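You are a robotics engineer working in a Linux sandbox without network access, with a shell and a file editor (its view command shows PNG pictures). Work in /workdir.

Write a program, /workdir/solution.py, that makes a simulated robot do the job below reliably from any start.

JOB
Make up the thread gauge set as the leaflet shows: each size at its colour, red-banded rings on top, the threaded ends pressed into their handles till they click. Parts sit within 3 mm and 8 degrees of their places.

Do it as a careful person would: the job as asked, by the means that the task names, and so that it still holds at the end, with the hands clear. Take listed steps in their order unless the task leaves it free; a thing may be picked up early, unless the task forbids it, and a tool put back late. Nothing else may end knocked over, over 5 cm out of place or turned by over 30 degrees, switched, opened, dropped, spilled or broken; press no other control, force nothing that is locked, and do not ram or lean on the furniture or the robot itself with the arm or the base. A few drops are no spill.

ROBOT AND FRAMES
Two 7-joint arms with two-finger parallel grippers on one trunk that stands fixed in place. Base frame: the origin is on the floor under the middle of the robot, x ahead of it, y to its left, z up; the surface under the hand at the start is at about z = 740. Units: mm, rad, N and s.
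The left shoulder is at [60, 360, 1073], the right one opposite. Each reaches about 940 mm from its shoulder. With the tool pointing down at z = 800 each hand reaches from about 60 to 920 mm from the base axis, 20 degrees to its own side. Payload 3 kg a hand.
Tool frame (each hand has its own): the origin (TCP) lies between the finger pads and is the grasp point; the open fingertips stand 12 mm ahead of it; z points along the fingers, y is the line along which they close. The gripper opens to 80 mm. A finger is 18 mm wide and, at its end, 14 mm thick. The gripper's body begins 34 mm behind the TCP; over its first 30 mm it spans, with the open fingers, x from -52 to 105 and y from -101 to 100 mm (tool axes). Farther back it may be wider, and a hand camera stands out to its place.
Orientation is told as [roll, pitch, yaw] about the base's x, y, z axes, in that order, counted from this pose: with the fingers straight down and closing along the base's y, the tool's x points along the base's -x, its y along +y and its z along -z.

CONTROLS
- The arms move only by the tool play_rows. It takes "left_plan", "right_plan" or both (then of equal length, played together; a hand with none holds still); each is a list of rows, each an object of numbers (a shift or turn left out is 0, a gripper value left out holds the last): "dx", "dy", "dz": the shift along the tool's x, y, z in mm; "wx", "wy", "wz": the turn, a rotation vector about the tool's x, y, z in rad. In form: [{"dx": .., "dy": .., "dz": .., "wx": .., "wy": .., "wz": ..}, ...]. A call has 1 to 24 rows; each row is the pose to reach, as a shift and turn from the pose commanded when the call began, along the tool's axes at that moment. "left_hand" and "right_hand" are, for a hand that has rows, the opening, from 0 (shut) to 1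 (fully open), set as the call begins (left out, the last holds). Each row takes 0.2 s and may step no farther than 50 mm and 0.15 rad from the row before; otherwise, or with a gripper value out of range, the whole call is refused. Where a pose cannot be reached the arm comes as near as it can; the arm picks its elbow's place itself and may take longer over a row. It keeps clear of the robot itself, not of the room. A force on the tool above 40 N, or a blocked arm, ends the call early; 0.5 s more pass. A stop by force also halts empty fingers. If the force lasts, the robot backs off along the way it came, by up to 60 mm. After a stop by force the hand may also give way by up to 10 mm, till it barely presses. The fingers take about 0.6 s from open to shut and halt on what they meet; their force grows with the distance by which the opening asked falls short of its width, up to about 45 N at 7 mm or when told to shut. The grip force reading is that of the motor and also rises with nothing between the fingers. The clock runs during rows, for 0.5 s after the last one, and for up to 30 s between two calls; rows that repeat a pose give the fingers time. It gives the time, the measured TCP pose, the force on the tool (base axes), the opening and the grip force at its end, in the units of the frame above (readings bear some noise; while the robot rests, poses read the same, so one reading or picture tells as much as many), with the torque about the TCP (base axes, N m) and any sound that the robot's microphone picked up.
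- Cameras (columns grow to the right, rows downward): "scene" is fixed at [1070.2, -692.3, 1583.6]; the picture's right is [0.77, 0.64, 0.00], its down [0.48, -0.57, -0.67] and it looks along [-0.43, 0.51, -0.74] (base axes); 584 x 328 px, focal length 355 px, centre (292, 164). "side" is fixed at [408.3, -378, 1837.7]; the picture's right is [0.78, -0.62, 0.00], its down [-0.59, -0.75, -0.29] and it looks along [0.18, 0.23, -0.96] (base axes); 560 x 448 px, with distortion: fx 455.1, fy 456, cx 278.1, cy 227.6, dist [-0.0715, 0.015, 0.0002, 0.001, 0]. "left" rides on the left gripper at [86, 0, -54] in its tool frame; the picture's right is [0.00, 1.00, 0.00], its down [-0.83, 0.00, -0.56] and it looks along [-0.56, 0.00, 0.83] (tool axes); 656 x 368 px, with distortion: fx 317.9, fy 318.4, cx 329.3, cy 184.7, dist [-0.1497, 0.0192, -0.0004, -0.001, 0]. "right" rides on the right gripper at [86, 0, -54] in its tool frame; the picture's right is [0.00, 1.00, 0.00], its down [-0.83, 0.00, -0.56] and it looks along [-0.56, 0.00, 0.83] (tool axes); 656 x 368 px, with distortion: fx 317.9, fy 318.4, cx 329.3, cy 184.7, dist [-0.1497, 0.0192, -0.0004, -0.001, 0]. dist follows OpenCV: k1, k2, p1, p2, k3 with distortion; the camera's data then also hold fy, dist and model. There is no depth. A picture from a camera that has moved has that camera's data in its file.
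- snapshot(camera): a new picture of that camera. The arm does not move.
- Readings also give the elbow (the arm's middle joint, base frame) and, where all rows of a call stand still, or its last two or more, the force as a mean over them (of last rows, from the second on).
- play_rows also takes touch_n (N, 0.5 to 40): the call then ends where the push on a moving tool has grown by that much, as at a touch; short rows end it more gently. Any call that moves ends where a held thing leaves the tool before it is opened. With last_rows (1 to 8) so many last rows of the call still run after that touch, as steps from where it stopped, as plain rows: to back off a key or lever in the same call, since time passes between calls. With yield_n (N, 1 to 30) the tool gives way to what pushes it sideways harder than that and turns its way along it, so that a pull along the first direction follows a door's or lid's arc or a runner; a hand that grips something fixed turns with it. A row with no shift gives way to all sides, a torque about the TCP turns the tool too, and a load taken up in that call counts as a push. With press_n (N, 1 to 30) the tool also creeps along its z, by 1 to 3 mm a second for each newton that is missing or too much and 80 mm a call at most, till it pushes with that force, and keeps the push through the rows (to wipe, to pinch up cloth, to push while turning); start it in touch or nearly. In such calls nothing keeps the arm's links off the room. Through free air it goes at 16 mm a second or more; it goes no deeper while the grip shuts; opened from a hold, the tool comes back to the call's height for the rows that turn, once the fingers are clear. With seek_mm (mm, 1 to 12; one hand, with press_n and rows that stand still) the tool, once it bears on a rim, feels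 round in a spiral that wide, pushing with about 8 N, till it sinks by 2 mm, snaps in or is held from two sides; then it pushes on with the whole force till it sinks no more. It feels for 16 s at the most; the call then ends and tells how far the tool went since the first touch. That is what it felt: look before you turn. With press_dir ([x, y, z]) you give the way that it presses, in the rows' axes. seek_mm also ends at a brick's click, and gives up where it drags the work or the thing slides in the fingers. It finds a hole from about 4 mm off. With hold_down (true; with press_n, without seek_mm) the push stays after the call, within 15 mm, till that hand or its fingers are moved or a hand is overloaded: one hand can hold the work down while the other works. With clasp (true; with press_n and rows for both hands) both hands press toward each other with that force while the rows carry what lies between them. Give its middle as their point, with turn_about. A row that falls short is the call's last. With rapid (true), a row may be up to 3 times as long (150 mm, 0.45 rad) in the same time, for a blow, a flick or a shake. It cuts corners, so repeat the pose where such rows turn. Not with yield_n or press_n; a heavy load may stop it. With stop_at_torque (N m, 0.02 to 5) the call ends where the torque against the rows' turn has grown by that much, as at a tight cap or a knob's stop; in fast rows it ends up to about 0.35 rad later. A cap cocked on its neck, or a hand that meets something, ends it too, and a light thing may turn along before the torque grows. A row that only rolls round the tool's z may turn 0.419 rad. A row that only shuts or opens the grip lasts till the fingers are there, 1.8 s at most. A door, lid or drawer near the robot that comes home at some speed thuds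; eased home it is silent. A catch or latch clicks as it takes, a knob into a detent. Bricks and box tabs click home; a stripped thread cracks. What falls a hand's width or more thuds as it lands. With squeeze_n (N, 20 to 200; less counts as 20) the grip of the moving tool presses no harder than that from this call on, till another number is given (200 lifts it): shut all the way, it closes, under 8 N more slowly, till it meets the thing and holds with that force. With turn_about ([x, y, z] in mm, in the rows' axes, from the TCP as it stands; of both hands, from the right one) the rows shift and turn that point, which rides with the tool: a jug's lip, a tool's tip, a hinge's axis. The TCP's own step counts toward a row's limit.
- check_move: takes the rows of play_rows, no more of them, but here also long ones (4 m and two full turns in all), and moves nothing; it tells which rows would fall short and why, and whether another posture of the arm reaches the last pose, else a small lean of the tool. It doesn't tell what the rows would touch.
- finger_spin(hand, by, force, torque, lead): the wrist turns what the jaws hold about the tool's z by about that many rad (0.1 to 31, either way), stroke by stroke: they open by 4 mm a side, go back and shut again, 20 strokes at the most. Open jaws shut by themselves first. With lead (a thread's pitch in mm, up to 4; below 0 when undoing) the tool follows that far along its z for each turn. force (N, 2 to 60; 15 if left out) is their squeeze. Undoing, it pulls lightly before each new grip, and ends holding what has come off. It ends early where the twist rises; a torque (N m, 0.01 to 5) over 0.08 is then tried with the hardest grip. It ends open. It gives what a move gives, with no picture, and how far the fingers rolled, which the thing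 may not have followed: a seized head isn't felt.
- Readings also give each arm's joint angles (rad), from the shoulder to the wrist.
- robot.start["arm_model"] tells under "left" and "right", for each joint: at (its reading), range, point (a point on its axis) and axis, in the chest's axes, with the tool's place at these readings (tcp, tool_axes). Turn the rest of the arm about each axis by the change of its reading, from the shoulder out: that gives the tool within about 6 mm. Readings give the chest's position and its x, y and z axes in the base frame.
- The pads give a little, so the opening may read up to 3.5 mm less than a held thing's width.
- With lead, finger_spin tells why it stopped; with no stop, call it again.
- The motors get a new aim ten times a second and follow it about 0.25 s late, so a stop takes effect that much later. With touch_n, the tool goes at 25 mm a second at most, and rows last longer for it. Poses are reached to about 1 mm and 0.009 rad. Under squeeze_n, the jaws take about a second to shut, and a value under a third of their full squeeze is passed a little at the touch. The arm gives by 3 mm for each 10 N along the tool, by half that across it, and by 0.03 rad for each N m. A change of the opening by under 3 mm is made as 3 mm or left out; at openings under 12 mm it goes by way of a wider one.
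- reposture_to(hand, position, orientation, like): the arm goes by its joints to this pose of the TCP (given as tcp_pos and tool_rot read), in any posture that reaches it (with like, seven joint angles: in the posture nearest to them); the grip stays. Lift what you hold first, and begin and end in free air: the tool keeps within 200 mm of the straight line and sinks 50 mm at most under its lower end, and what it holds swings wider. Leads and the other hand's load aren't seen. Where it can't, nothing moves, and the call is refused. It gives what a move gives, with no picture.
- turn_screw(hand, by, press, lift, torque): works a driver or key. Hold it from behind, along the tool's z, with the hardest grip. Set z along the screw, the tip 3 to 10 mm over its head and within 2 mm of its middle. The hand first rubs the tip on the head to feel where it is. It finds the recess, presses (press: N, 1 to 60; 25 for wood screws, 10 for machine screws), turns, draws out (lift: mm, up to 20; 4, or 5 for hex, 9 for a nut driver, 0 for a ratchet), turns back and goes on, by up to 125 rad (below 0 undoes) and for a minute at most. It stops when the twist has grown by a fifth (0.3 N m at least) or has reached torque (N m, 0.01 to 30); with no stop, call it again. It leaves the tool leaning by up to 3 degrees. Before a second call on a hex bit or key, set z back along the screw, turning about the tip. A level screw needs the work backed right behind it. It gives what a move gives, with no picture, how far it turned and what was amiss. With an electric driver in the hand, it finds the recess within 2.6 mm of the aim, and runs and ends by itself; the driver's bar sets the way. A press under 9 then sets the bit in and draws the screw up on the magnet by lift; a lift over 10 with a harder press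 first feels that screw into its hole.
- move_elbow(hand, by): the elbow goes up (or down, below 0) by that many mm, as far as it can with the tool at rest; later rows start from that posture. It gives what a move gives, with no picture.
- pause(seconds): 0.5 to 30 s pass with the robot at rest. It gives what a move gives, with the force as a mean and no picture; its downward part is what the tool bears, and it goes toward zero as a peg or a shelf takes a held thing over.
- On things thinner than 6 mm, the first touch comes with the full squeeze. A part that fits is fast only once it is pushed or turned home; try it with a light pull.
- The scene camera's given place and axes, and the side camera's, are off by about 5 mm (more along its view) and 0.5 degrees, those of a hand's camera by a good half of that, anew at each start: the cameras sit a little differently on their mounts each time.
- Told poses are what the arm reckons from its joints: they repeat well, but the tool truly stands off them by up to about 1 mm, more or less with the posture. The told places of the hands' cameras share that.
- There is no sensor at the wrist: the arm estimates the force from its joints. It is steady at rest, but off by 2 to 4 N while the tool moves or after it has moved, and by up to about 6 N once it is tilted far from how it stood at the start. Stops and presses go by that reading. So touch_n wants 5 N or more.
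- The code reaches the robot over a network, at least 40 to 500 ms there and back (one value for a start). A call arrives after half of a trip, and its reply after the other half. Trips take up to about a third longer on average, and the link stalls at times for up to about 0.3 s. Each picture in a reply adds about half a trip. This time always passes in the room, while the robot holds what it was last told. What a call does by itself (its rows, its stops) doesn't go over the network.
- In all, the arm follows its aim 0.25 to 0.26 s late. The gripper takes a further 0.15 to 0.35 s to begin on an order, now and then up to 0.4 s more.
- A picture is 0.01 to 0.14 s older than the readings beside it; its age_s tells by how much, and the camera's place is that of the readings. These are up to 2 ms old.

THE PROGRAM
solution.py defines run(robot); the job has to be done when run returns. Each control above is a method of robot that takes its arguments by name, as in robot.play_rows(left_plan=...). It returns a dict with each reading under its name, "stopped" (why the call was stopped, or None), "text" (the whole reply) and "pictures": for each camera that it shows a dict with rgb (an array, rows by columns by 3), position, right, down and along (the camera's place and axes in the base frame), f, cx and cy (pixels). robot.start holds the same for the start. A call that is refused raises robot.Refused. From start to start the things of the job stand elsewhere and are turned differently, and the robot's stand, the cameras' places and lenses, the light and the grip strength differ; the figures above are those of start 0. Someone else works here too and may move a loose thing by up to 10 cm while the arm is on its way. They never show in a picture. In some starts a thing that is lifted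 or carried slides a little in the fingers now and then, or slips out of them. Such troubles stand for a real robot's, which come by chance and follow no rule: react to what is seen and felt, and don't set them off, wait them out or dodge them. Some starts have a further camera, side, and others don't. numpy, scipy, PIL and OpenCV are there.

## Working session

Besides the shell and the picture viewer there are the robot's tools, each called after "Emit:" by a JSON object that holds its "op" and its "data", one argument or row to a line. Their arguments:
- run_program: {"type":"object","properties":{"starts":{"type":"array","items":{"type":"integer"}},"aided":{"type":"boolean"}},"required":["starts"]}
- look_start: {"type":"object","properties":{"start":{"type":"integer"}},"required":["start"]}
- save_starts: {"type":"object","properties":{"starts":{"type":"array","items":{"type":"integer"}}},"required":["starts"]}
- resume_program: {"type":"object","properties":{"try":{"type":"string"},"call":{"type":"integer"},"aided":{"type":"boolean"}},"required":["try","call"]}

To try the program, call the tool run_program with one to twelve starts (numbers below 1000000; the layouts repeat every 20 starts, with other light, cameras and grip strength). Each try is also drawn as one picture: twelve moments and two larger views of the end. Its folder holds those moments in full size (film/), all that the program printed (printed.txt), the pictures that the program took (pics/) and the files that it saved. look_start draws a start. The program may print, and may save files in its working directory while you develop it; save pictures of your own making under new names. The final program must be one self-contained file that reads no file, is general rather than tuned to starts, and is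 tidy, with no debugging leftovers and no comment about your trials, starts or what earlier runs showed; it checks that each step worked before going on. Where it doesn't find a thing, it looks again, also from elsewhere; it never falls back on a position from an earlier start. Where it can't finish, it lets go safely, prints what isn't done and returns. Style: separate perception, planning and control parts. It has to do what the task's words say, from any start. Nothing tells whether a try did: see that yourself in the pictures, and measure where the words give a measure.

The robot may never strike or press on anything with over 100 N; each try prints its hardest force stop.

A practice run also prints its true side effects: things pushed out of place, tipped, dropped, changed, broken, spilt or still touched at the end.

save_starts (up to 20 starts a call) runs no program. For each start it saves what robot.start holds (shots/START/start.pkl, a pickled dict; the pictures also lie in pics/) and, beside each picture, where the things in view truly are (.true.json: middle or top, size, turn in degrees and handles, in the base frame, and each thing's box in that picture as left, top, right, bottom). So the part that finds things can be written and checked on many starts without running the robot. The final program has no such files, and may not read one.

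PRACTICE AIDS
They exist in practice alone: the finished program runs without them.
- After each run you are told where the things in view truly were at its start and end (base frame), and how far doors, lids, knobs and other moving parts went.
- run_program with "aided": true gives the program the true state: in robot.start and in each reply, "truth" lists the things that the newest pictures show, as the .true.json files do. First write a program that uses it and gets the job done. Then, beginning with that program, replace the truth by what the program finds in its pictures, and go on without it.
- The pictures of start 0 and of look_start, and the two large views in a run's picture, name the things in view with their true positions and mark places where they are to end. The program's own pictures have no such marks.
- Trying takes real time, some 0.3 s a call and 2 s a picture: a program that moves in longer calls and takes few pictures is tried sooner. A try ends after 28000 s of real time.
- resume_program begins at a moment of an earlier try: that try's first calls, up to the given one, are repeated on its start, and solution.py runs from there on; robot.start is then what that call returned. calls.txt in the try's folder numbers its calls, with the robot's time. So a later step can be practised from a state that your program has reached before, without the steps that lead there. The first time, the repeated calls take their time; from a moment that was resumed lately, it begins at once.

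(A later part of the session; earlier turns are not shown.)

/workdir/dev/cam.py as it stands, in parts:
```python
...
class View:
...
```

View /workdir/v/a.png

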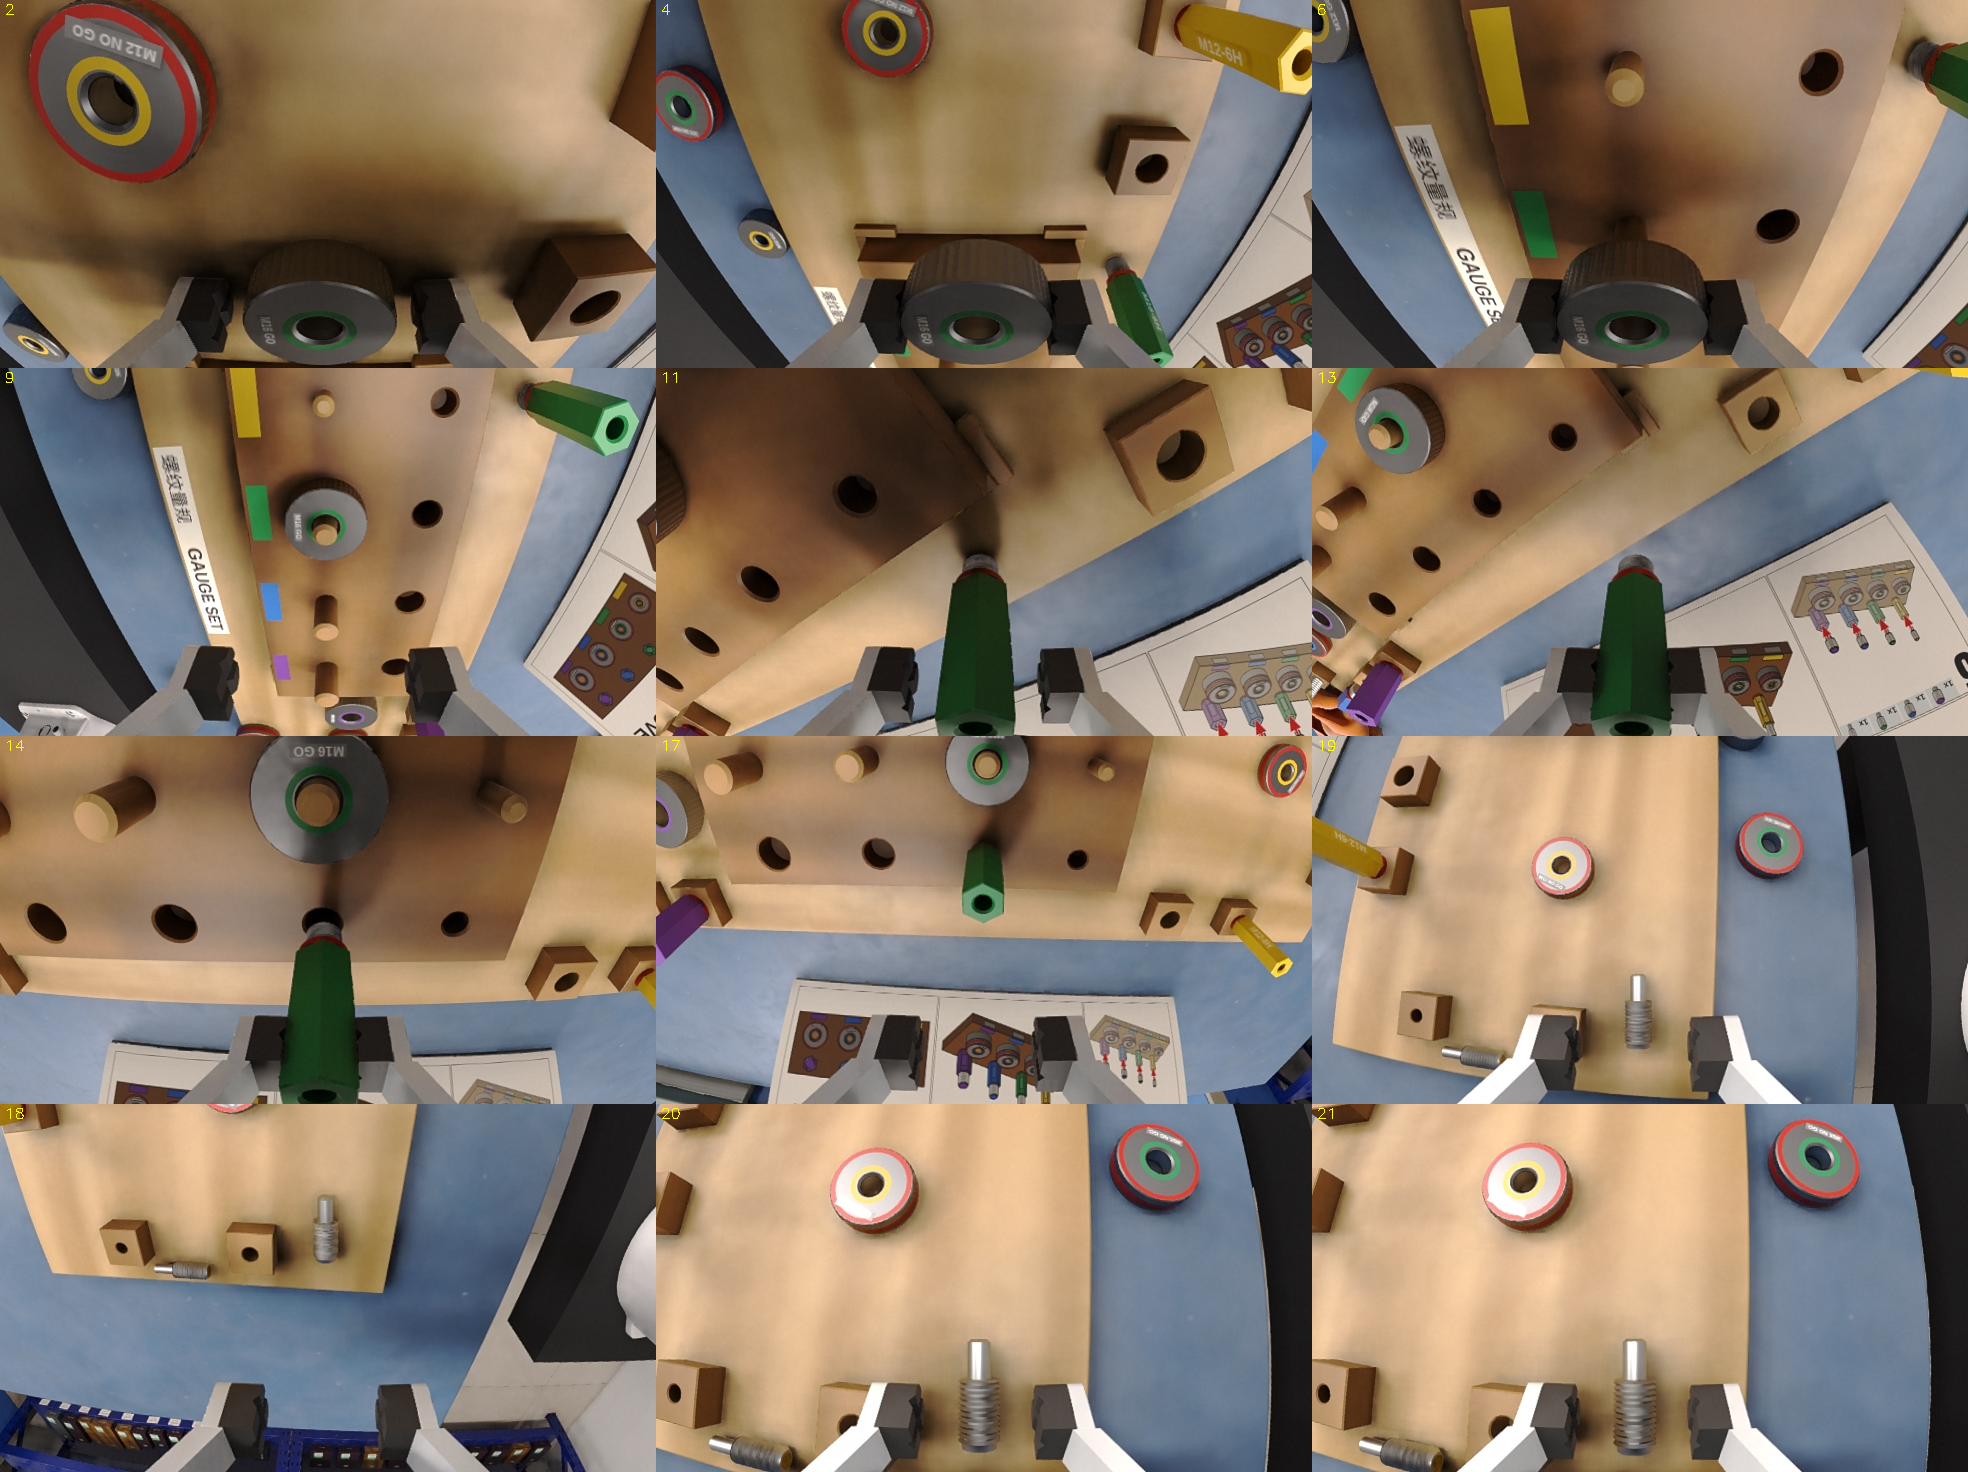

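```bash
mkdir -p /workdir/src; cd /workdir
cat > build.sh <<'E'
#!/bin/bash
cd /workdir; python3 - "$@" <<'P'
import glob,sys
s='\n\n'.join(open(f).read().strip('\n')+'\n' for f in sorted(glob.glob('src/*.py')))
open('dev/sol.py','w').write(s)
if len(sys.argv)>1:
    extra='' if sys.argv[1]=='final' else '\n\n'+open(sys.argv[1]).read()
    open('solution.py','w').write(s+extra)
P
E
chmod +x build.sh
cat > src/00_head.py <<'E'
"""Makes up the thread gauge set in the leaflet's order: go rings, no-go rings, handles, ends.

Perception fits models of the stand and the parts to the hand cameras' pictures.
Planning picks views, grasps and placings that the arm reaches and that keep clear of the rest.
Control moves the arms, feels for contact, and checks each step before the next one.
Units are mm, rad and N, in the base frame unless a name says otherwise.
"""

import copy
from dataclasses import dataclass, field

import cv2
import numpy as np
from scipy import ndimage
from scipy.spatial.transform import Rotation
E
cat > src/10_geometry.py <<'E'
# ======================================================================================
# Geometry
# ======================================================================================

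UP = np.array([0.0, 0.0, 1.0])
TOOL_DOWN = np.diag([-1.0, 1.0, -1.0])


def unit(v):
    v = np.asarray(v, float)
    return v / (np.linalg.norm(v, axis=-1, keepdims=True) + 1e-12)


def turn(rotvec):
    """Rotation matrices of rotation vectors."""
    rotvec = np.asarray(rotvec, float)
    return Rotation.from_rotvec(rotvec.reshape(-1, 3)).as_matrix().reshape(rotvec.shape + (3,))


def rotvec_of(rot):
    return Rotation.from_matrix(rot.reshape(-1, 3, 3)).as_rotvec().reshape(rot.shape[:-1])


def turn_z(angle):
    return turn(np.asarray(angle, float)[..., None] * UP)


def heading(angle):
    """Level unit vectors at these azimuths."""
    angle = np.asarray(angle, float)
    return np.stack([np.cos(angle), np.sin(angle), np.zeros_like(angle)], -1)


def wrap(angle, period=2 * np.pi):
    return (angle + period / 2) % period - period / 2


def swing(a, b):
    """Rotation vectors of the shortest turns from the directions a to b."""
    axis = np.cross(a, b)
    angle = np.arctan2(np.linalg.norm(axis, axis=-1), np.sum(a * b, -1))
    return unit(axis) * angle[..., None]


def frame(z, x):
    """Rotation matrices with this z axis and an x axis as near to x as can be."""
    z, x = np.broadcast_arrays(unit(z), np.asarray(x, float))
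    y = unit(np.cross(z, x))
    return np.stack([np.cross(y, z), y, z], -1)


def apply(rot, v):
    return np.einsum("...ij,...j->...i", rot, v)


def lean_and_yaw(rot):
    """Splits tool orientations into a yaw of the tool pointing down, followed by a lean."""
    lean = swing(-UP, rot[..., 2])
    flat = turn(-lean) @ rot @ TOOL_DOWN
    return lean, np.arctan2(flat[..., 1, 0], flat[..., 0, 0])


def oriented(lean, yaw):
    return turn(lean) @ turn_z(yaw) @ TOOL_DOWN


@dataclass
class Pose:
    pos: np.ndarray
    rot: np.ndarray

    def world(self, points):
        return np.asarray(points, float) @ self.rot.T + self.pos

    def local(self, points):
        return (np.asarray(points, float) - self.pos) @ self.rot

    def shifted(self, shift):
        return Pose(self.pos + shift, self.rot)

    def __mul__(self, other):
        return Pose(self.world(other.pos), self.rot @ other.rot)

    def inverse(self):
        return Pose(-self.pos @ self.rot, self.rot.T)
E
cat > src/40_chain.py <<'E'
# ======================================================================================
# Planning: reach
# ======================================================================================

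class Chain:
    """One arm's kinematics, for judging many tool poses at once."""

    REST = np.array([0.0, 0.1, 0.0, 2.1, 0.0, 0.95, 0.0])
    MARGIN = np.array([0.15, 0.15, 0.15, 0.1, 0.2, 0.15, 0.15])
    LEAST_BEND = 0.62

    def __init__(self, start, side):
        model = start["arm_model"][side]
        chest = Pose(np.array(start["chest position"]), np.array(start["chest axes"]).T)
        self.sign = 1.0 if side == "left" else -1.0
        self.at = np.array(model["at"])
        self.points = chest.world(model["point"])
        self.axes = unit(np.array(model["axis"]) @ chest.rot.T)
        self.tcp = chest.world(model["tcp"])
        self.tool = chest.rot @ np.array(model["tool_axes"]).T
        self.shoulder = self.points[0]
        limits = np.array(model["range"])
        self.low, self.high = limits[:, 0] + self.MARGIN, limits[:, 1] - self.MARGIN
        self.low[3] = self.LEAST_BEND

    def forward(self, joints):
        """Tool positions and orientations, and each joint's point and axis."""
        rot = np.broadcast_to(np.eye(3), (len(joints), 3, 3))
        shift = np.zeros((len(joints), 3))
        points, axes = [], []
        for j, (point, axis) in enumerate(zip(self.points, self.axes)):
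            points.append(rot @ point + shift)
            axes.append(rot @ axis)
            rot = rot @ turn((joints[:, j] - self.at[j])[:, None] * axis)
            shift = points[-1] - rot @ point
        return rot @ self.tcp + shift, rot @ self.tool, np.stack(points, 1), np.stack(axes, 1)

    def bearing(self, pos):
        away = pos - self.shoulder
        return np.arctan2(away[..., 1], away[..., 0])

    def unwound(self, pos, yaw):
        """The yaw, plus or minus whole turns, that lies within the last joint's range."""
        middle = self.bearing(pos) + self.sign * (self.low[6] + self.high[6]) / 2
        return middle + wrap(yaw - middle)

    def solve(self, pos, rot):
        """Elbow-up postures for tool poses, and the strain of each (inf if out of reach)."""
        lean, yaw = lean_and_yaw(rot)
        yaw = self.unwound(pos, yaw)
        joints = np.tile(self.REST, (len(pos), 1))
        joints[:, 0] = -self.sign * self.bearing(pos)
        joints[:, 6] = self.sign * (yaw - self.bearing(pos))
        for share in np.minimum(np.arange(1, 19) / 7, 1):
            here, there, points, axes = self.forward(joints)
            miss = np.c_[(pos - here) / 300, rotvec_of(oriented(lean * share, yaw) @ there.transpose(0, 2, 1))]
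            jacobian = np.concatenate([np.cross(axes, here[:, None] - points) / 300, axes], 2)
            inverse = jacobian @ np.linalg.inv(jacobian.transpose(0, 2, 1) @ jacobian + 5e-4 * np.eye(6))
            comfort = np.clip(joints, self.low + 0.2, self.high - 0.2) - joints
            comfort[:, 2] -= 0.1 * joints[:, 2]
            step = comfort + apply(inverse, miss - np.einsum("nj,nji->ni", comfort, jacobian))
            step /= np.maximum(np.abs(step).max(1, keepdims=True) / 0.4, 1)
            joints = np.clip(joints + step, self.low, self.high)
        reached = np.linalg.norm(miss, axis=1) < 0.004
        room = np.minimum(joints - self.low, self.high - joints)
        strain = 4 * (np.maximum(0.35 - room, 0) ** 2).sum(1) + 0.3 * joints[:, 2] ** 2 + 0.08 * joints[:, 4] ** 2
        return joints, np.where(reached, strain, np.inf)
E
cat > src/60_arm.py <<'E'
# ======================================================================================
# Control: the arms
# ======================================================================================

class Arm:
    """One arm's readings, and the pose that it was last told to take."""

    def __init__(self, start, side):
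        self.side = side
        self.chain = Chain(start, side)
        self.mount = Pose(np.zeros(3), np.eye(3))
        self.read(start)
        self.aim = self.pose

    def read(self, reply):
        rot = Rotation.from_euler("xyz", reply[self.side + "_tool_rot"]).as_matrix() @ TOOL_DOWN
        self.pose = Pose(np.array(reply[self.side + "_tcp_pos"], float), rot)
        self.joints = np.array(reply[self.side + "_joint angles"], float)
        self.force = np.array(reply[self.side + "_force"], float)
        self.gap = reply[self.side + "_finger_gap"]
        self.squeeze = reply[self.side + "_grip_force"]

    def settle(self, aim):
        """Takes over the pose aimed at, or the measured one if the tool is elsewhere."""
        off = aim.inverse() * self.pose
        near = np.linalg.norm(off.pos) < 1.5 and np.linalg.norm(rotvec_of(off.rot)) < 0.012
        self.aim = aim if near else self.pose
        return np.linalg.norm(off.pos) < 5 and np.linalg.norm(rotvec_of(off.rot)) < 0.04

    def route(self, goals, step=45.0):
        """Poses, one to a row, through the goals; the wrist turns the way its last joint allows."""
        poses, last = [], self.aim
        lean, yaw = lean_and_yaw(last.rot)
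        now = self.chain.bearing(last.pos) + self.chain.sign * self.joints[6]
        yaw = now + wrap(yaw - now)
        for goal in goals:
            to_lean, to_yaw = lean_and_yaw(goal.rot)
            near = yaw + wrap(to_yaw - yaw)
            to_yaw = near if abs(near - yaw) < 0.25 else self.chain.unwound(goal.pos, to_yaw)
            angle = np.hypot(np.linalg.norm(to_lean - lean), to_yaw - yaw)
            count = int(max(np.ceil(np.linalg.norm(goal.pos - last.pos) / step), np.ceil(angle / 0.135), 1))
            for t in np.arange(1, count + 1) / count:
                poses.append(Pose(last.pos + t * (goal.pos - last.pos),
                                  oriented(lean + t * (to_lean - lean), yaw + t * (to_yaw - yaw))))
            last, lean, yaw = goal, to_lean, to_yaw
        return poses

    def rows(self, poses):
        back = self.aim.inverse()
        steps = [np.r_[step.pos, rotvec_of(step.rot)] for step in (back * pose for pose in poses)]
        return [dict(zip(("dx", "dy", "dz", "wx", "wy", "wz"), map(float, step))) for step in steps]


class Rig:
    """Plays routes on the robot and takes its pictures."""

    ROWS_PER_CALL = 21

    def __init__(self, robot):
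        self.robot = robot
        self.arms = {side: Arm(robot.start, side) for side in ("left", "right")}
        self.heard = ""
        self.stopped = None

    def other(self, arm):
        return self.arms["right" if arm.side == "left" else "left"]

    def note(self, reply):
        for arm in self.arms.values():
            arm.read(reply)
        self.heard += " " + str(reply.get("heard", ""))
        self.stopped = reply["stopped"]

    def play(self, routes, gaps=None, **options):
        """Plays one route for each arm in routes. True if they all arrived, with no stop."""
        count = max(map(len, routes.values()))
        routes = {arm: poses + poses[-1:] * (count - len(poses)) for arm, poses in routes.items()}
        options.update({arm.side + "_hand": float(np.clip(gap / 80, 0, 1)) for arm, gap in (gaps or {}).items()})
        for first in range(0, count, self.ROWS_PER_CALL):
            pieces = {arm: poses[first:first + self.ROWS_PER_CALL] for arm, poses in routes.items()}
            plans = {arm.side + "_plan": arm.rows(poses) for arm, poses in pieces.items()}
            self.note(self.robot.play_rows(**plans, **options))
            arrived = [arm.settle(poses[-1]) for arm, poses in pieces.items()]
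            if self.stopped or not all(arrived):
                return False
        return True

    def move(self, arm, *goals, gap=None, step=45.0, **options):
        return self.play({arm: arm.route(goals, step)}, None if gap is None else {arm: gap}, **options)

    def reaches(self, arm, goals):
        """Whether the robot itself expects to get through these goals."""
        poses = arm.route(goals, step=1e3)
        picks = np.unique(np.linspace(0, len(poses) - 1, 24).round().astype(int))
        reply = self.robot.check_move(**{arm.side + "_plan": arm.rows([poses[i] for i in picks])})
        return "fall short" not in reply["text"]

    def look(self, arm):
        return View(self.robot.snapshot(camera=arm.side)["pictures"][arm.side], arm.side, arm.pose, arm.gap, arm.mount)
E
cat > dev/t_survey.py <<'E'
import pickle,time
LOG=[]
CAM=Pose(np.array([86.,0,-54]),np.c_[[0,1,0],[-0.8268,0,-0.5624],[-0.5624,0,0.8268]])
def run(robot):
    rig=Rig(robot); L,R=rig.arms['left'],rig.arms['right']
    def snap(arm,tag):
        o=robot.snapshot(camera=arm.side)
        LOG.append(dict(tag=tag,side=arm.side,pic=o['pictures'][arm.side],truth=o.get('truth'),pos=arm.pose.pos,rot=arm.pose.rot,gap=arm.gap,joints=arm.joints))
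        return o
    T={t['name']:t for t in robot.start['truth']}
    def both(a,b,tag):
        ok=rig.play({L:L.route([a]),R:R.route([b])})
        if not ok: print('FAIL',tag,rig.stopped)
        for arm in (L,R):
            for t in snap(arm,tag)['truth']: T[t['name']]=t
    both(Pose(np.array([420,200,1150.]),oriented([0,0.25,0],0)),Pose(np.array([420,-200,1150.]),oriented([0,0.25,0],0)),'over')
    o=np.array(T['yellow plug gauge handle']['centre'])-[95,275,0]; o[2]=740
    def aim(arm,target,dist,pitches,yaws):
        "first reachable pose that has target on the optical axis"
        rots=np.array([turn_z(y*arm.chain.sign)@oriented([0,p,0],0) for p in pitches for y in yaws])
        pos=target-dist*apply(rots,CAM.rot[:,2])-apply(rots,CAM.pos)
        q,s=arm.chain.solve(pos,rots)
        s=s+np.arange(len(s))*0.1+1e3*(pos[:,2]<868)+1e3*(pos[:,0]>o[0]+135)
        k=s.argmin()
        if s[k]>100: print('no view',target); return None
        return Pose(pos[k],rots[k])
    P=[0.3,0.15,0,-0.15,-0.3]
    for x,y in [(-110,230),(-110,410),(90,410),(90,230)]:
        both(aim(L,o+[x,y,0],270,P,[0]),aim(R,o+[x,-y,0],270,P,[0]),'survey')
    for arm in (L,R):
        oth=rig.other(arm); s=arm.chain.sign
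        park=Pose(np.array([420,-s*430,1050.]),TOOL_DOWN)
        first=True
        for tgt,dist,pit,yaws in [([0,20*s,38],230,P,[0]),([0,20*s,38],220,[-0.35],[0]),([-20,20*s,38],240,[0.2,0,-0.2],[-1.4]),([-20,20*s,38],230,[0.6,0.45],[1.4,1.2,1.0,-2.8])]:
            g=aim(arm,o+tgt,dist,pit,yaws)
            if g is None: continue
            if first: rig.move(oth,park); first=False
            ok=rig.move(arm,g); snap(arm,'calib')
            print(arm.side,ok,arm.joints,arm.chain.solve(g.pos[None],g.rot[None])[0][0].round(2))
        names=[n for n in T if ('end' in n or 'handle' in n or T[n]['tilt']>3) and (T[n]['centre'][1]-o[1])*s>0]
        names.sort(key=lambda n:np.arctan2(T[n]['centre'][0]-o[0]+300,abs(T[n]['centre'][1]-o[1])-200),reverse=True)
        for n in names:
            g=aim(arm,np.array(T[n]['centre']),185,[0.3,0.15,0,-0.15],[0,-0.6,0.6])
            if g is None: continue
            ok=rig.move(arm,g); snap(arm,n)
            if not ok: print('FAIL',n,rig.stopped)
        rig.move(arm,arm.aim.shifted([-50,0,80]))
    pickle.dump(dict(log=LOG,truth=T,origin=o,start=robot.start),open('log.pkl','wb'))
E
./build.sh dev/t_survey.py
```

```text
(no output)
```

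Emit:
{"op": "run_program", "data": {
  "starts": [0,16],
  "aided": true
}}

```text
start 0: the program ran to its end; ended at 53 s after 45 calls; force stops 0; side effects: none; picture: runs/007_start0/film.png
truly, at the start (base frame, mm): twelve millimetre go ring middle [630.0, 66.0, 759.0], turned -172.0 degrees; twelve millimetre no-go ring middle [668.0, 153.0, 757.0], turned -90.0 degrees; yellow plug gauge handle middle [755.0, 140.0, 791.0], turned -90.0 degrees; sixteen millimetre go ring middle [712.0, 65.0, 760.0], turned 114.0 degrees; sixteen millimetre no-go ring middle [550.0, 128.0, 758.0], turned -26.0 degrees; green plug gauge handle middle [801.0, 82.0, 777.0], turned -85.0 degrees; twenty millimetre go ring middle [517.0, -297.0, 757.0], turned 119.0 degrees; twenty millimetre no-go ring middle [668.0, -423.0, 758.0], turned -90.0 degrees; blue plug gauge handle middle [805.0, -389.0, 777.0], turned -75.0 degrees; twenty-four millimetre go ring middle [668.0, -335.0, 762.0], turned -90.0 degrees; twenty-four millimetre no-go ring middle [541.0, -411.0, 759.0], turned 81.0 degrees; purple plug gauge handle middle [802.0, -291.0, 777.0], turned 6.0 degrees; twelve millimetre go end middle [705.0, 197.0, 758.0], turned -154.0 degrees; sixteen millimetre go end middle [583.0, 317.0, 748.0], turned 82.0 degrees; twenty millimetre go end middle [650.0, -616.0, 750.0], turned -95.0 degrees; twenty-four millimetre go end middle [568.0, -483.0, 764.0], turned -160.0 degrees
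truly, at the end (base frame, mm): twelve millimetre go ring middle [630.0, 66.0, 759.0], turned -172.0 degrees; twelve millimetre no-go ring middle [668.0, 153.0, 757.0], turned -90.0 degrees; yellow plug gauge handle middle [755.0, 140.0, 791.0], turned -90.0 degrees; sixteen millimetre go ring middle [712.0, 65.0, 760.0], turned 114.0 degrees; sixteen millimetre no-go ring middle [550.0, 128.0, 758.0], turned -26.0 degrees; green plug gauge handle middle [801.0, 82.0, 777.0], turned -85.0 degrees; twenty millimetre go ring middle [517.0, -297.0, 757.0], turned 119.0 degrees; twenty millimetre no-go ring middle [668.0, -423.0, 758.0], turned -90.0 degrees; blue plug gauge handle middle [805.0, -389.0, 777.0], turned -75.0 degrees; twenty-four millimetre go ring middle [668.0, -335.0, 762.0], turned -90.0 degrees; twenty-four millimetre no-go ring middle [541.0, -411.0, 759.0], turned 81.0 degrees; purple plug gauge handle middle [802.0, -291.0, 777.0], turned 6.0 degrees; twelve millimetre go end middle [705.0, 197.0, 758.0], turned -154.0 degrees; sixteen millimetre go end middle [583.0, 317.0, 748.0], turned 82.0 degrees; twenty millimetre go end middle [650.0, -616.0, 750.0], turned -95.0 degrees; twenty-four millimetre go end middle [568.0, -483.0, 764.0], turned -160.0 degrees
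left True [ 0.59   0.908  0.127  1.059 -0.007  1.3    0.677] [0.66 0.9  0.02 1.07 0.08 1.3  0.64]
left True [ 0.852  0.604 -0.099  1.78  -0.374  0.532  1.075] [ 0.87  0.61 -0.12  1.78 -0.35  0.53  1.06]
left True [ 0.553  0.876  0.246  1.098 -0.321  1.36  -0.578] [ 0.72  0.86 -0.02  1.1  -0.11  1.33 -0.67]
left True [0.415 0.663 0.164 1.607 0.684 0.771 1.457] [0.45 0.66 0.13 1.61 0.71 0.78 1.44]
no view [705. 197. 758.]
no view [583. 317. 748.]
right True [0.18  0.59  0.155 1.585 0.003 1.258 0.321] [0.3  0.58 0.01 1.58 0.09 1.26 0.27]
right True [ 0.438  0.262 -0.099  2.381 -0.522  0.188  0.843] [ 0.49  0.26 -0.15  2.38 -0.45  0.19  0.79]
right True [ 0.122  0.403  0.251  1.89  -0.321  0.99  -0.848] [ 0.38  0.39 -0.02  1.9  -0.2   0.96 -0.92]
right True [0.04  0.421 0.11  1.95  0.709 0.934 1.059] [0.05 0.42 0.1  1.95 0.72 0.93 1.05]
no view [ 517. -297.  757.]
no view [ 568. -483.  764.]
no view [ 650. -616.  750.]

start 16: the program ran to its end; ended at 61 s after 43 calls; force stops 0; side effects: none; picture: runs/007_start16/film.png
truly, at the start (base frame, mm): twelve millimetre go ring middle [554.0, 62.0, 759.0], turned 46.0 degrees; twelve millimetre no-go ring middle [659.0, 137.0, 757.0], turned -68.0 degrees; yellow plug gauge handle middle [705.0, 140.0, 791.0], turned -90.0 degrees; sixteen millimetre go ring middle [618.0, 65.0, 760.0], turned -90.0 degrees; sixteen millimetre no-go ring middle [476.0, 132.0, 757.0], turned 3.0 degrees; green plug gauge handle middle [777.0, -6.0, 760.0], turned -100.0 degrees; twenty millimetre go ring middle [453.0, -343.0, 755.0], turned -122.0 degrees; twenty millimetre no-go ring middle [618.0, -423.0, 758.0], turned -90.0 degrees; blue plug gauge handle middle [696.0, -454.0, 789.0], turned -143.0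 degrees; twenty-four millimetre go ring middle [618.0, -335.0, 762.0], turned -90.0 degrees; twenty-four millimetre no-go ring middle [532.0, -423.0, 759.0], turned -90.0 degrees; purple plug gauge handle middle [705.0, -340.0, 791.0], turned -90.0 degrees; twelve millimetre go end middle [674.0, 254.0, 758.0], turned 178.0 degrees; sixteen millimetre go end middle [546.0, 222.0, 760.0], turned -15.0 degrees; twenty millimetre go end middle [609.0, -489.0, 762.0], turned -92.0 degrees; twenty-four millimetre go end middle [527.0, -642.0, 752.0], turned -78.0 degrees
truly, at the end (base frame, mm): twelve millimetre go ring middle [554.0, 62.0, 759.0], turned 46.0 degrees; twelve millimetre no-go ring middle [659.0, 137.0, 757.0], turned -68.0 degrees; yellow plug gauge handle middle [705.0, 140.0, 791.0], turned -90.0 degrees; sixteen millimetre go ring middle [618.0, 65.0, 760.0], turned -90.0 degrees; sixteen millimetre no-go ring middle [476.0, 132.0, 757.0], turned 3.0 degrees; green plug gauge handle middle [777.0, -6.0, 760.0], turned -100.0 degrees; twenty millimetre go ring middle [453.0, -343.0, 755.0], turned -122.0 degrees; twenty millimetre no-go ring middle [618.0, -423.0, 758.0], turned -90.0 degrees; blue plug gauge handle middle [696.0, -454.0, 789.0], turned -143.0 degrees; twenty-four millimetre go ring middle [618.0, -335.0, 762.0], turned -90.0 degrees; twenty-four millimetre no-go ring middle [532.0, -423.0, 759.0], turned -90.0 degrees; purple plug gauge handle middle [705.0, -340.0, 791.0], turned -90.0 degrees; twelve millimetre go end middle [674.0, 254.0, 758.0], turned 178.0 degrees; sixteen millimetre go end middle [546.0, 222.0, 760.0], turned -15.0 degrees; twenty millimetre go end middle [609.0, -489.0, 762.0], turned -92.0 degrees; twenty-four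 millimetre go end middle [527.0, -642.0, 752.0], turned -78.0 degrees
left True [0.656 0.911 0.016 1.028 0.173 1.445 0.621] [0.65 0.91 0.03 1.03 0.16 1.44 0.63]
left True [ 1.101  0.536 -0.302  1.93  -0.246  0.469  1.066] [ 0.94  0.52 -0.13  1.92 -0.41  0.5   1.17]
left True [ 0.675  0.707  0.089  1.372 -0.183  1.236 -0.579] [ 0.76  0.7  -0.02  1.38 -0.12  1.22 -0.61]
left True [ 0.614  0.543 -0.017  1.789  0.88   0.744  1.356] [0.49 0.54 0.12 1.8  0.79 0.7  1.39]
no view [777.  -6. 760.]
no view [476. 132. 757.]
no view [674. 254. 758.]
no view [546. 222. 760.]
right True [0.173 0.452 0.178 1.813 0.017 1.169 0.332] [0.32 0.44 0.01 1.81 0.1  1.17 0.28]
right True [ 0.415  0.164 -0.066  2.517 -0.677  0.168  1.004] [ 0.5   0.17 -0.15  2.52 -0.65  0.16  0.98]
right True [ 0.15   0.271  0.236  2.093 -0.286  0.913 -0.829] [ 0.4   0.27 -0.02  2.09 -0.21  0.9  -0.88]
right True [0.058 0.298 0.106 2.138 0.771 0.88  1.007] [0.09 0.3  0.07 2.14 0.78 0.89 0.99]
no view [ 453. -343.  755.]
no view [ 609. -489.  762.]
no view [ 527. -642.  752.]
```

```bash
cd /workdir; for D in $(ls -d runs/*/ | tail -2); do ls -l --time-style=full-iso $D | grep "solution\|log.pkl"; cat $D/printed.txt | cut -c1-200; done
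```

```text
-rw-r--r-- 1 agent agent 18788982 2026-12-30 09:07:26.743171692 +0000 log.pkl
-rw-r--r-- 1 agent agent    14152 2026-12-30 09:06:37.856660328 +0000 solution.py
left True [ 0.59   0.908  0.127  1.059 -0.007  1.3    0.677] [0.66 0.9  0.02 1.07 0.08 1.3  0.64]
left True [ 0.852  0.604 -0.099  1.78  -0.374  0.532  1.075] [ 0.87  0.61 -0.12  1.78 -0.35  0.53  1.06]
left True [ 0.553  0.876  0.246  1.098 -0.321  1.36  -0.578] [ 0.72  0.86 -0.02  1.1  -0.11  1.33 -0.67]
left True [0.415 0.663 0.164 1.607 0.684 0.771 1.457] [0.45 0.66 0.13 1.61 0.71 0.78 1.44]
no view [705. 197. 758.]
no view [583. 317. 748.]
right True [0.18  0.59  0.155 1.585 0.003 1.258 0.321] [0.3  0.58 0.01 1.58 0.09 1.26 0.27]
right True [ 0.438  0.262 -0.099  2.381 -0.522  0.188  0.843] [ 0.49  0.26 -0.15  2.38 -0.45  0.19  0.79]
right True [ 0.122  0.403  0.251  1.89  -0.321  0.99  -0.848] [ 0.38  0.39 -0.02  1.9  -0.2   0.96 -0.92]
right True [0.04  0.421 0.11  1.95  0.709 0.934 1.059] [0.05 0.42 0.1  1.95 0.72 0.93 1.05]
no view [ 517. -297.  757.]
no view [ 568. -483.  764.]
no view [ 650. -616.  750.]
-rw-r--r-- 1 agent agent 18061454 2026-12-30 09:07:31.059171874 +0000 log.pkl
-rw-r--r-- 1 agent agent    14152 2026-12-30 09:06:38.857393994 +0000 solution.py
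left True [0.656 0.911 0.016 1.028 0.173 1.445 0.621] [0.65 0.91 0.03 1.03 0.16 1.44 0.63]
left True [ 1.101  0.536 -0.302  1.93  -0.246  0.469  1.066] [ 0.94  0.52 -0.13  1.92 -0.41  0.5   1.17]
left True [ 0.675  0.707  0.089  1.372 -0.183  1.236 -0.579] [ 0.76  0.7  -0.02  1.38 -0.12  1.22 -0.61]
left True [ 0.614  0.543 -0.017  1.789  0.88   0.744  1.356] [0.49 0.54 0.12 1.8  0.79 0.7  1.39]
no view [777.  -6. 760.]
no view [476. 132. 757.]
no view [674. 254. 758.]
no view [546. 222. 760.]
right True [0.173 0.452 0.178 1.813 0.017 1.169 0.332] [0.32 0.44 0.01 1.81 0.1  1.17 0.28]
right True [ 0.415  0.164 -0.066  2.517 -0.677  0.168  1.004] [ 0.5   0.17 -0.15  2.52 -0.65  0.16  0.98]
right True [ 0.15   0.271  0.236  2.093 -0.286  0.913 -0.829] [ 0.4   0.27 -0.02  2.09 -0.21  0.9  -0.88]
right True [0.058 0.298 0.106 2.138 0.771 0.88  1.007] [0.09 0.3  0.07 2.14 0.78 0.89 0.99]
no view [ 453. -343.  755.]
no view [ 609. -489.  762.]
no view [ 527. -642.  752.]
```

```bash
cd /workdir; sed -i "s/pos\[:,2\]<868/pos[:,2]<848/; s/^            print(arm.side,ok,arm.joints.*$//; s/np.array(T\[n\]\['centre'\]),185,/np.array(T[n]['centre']),188,/" dev/t_survey.py; ./build.sh dev/t_survey.py
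```

```text
(no output)
```

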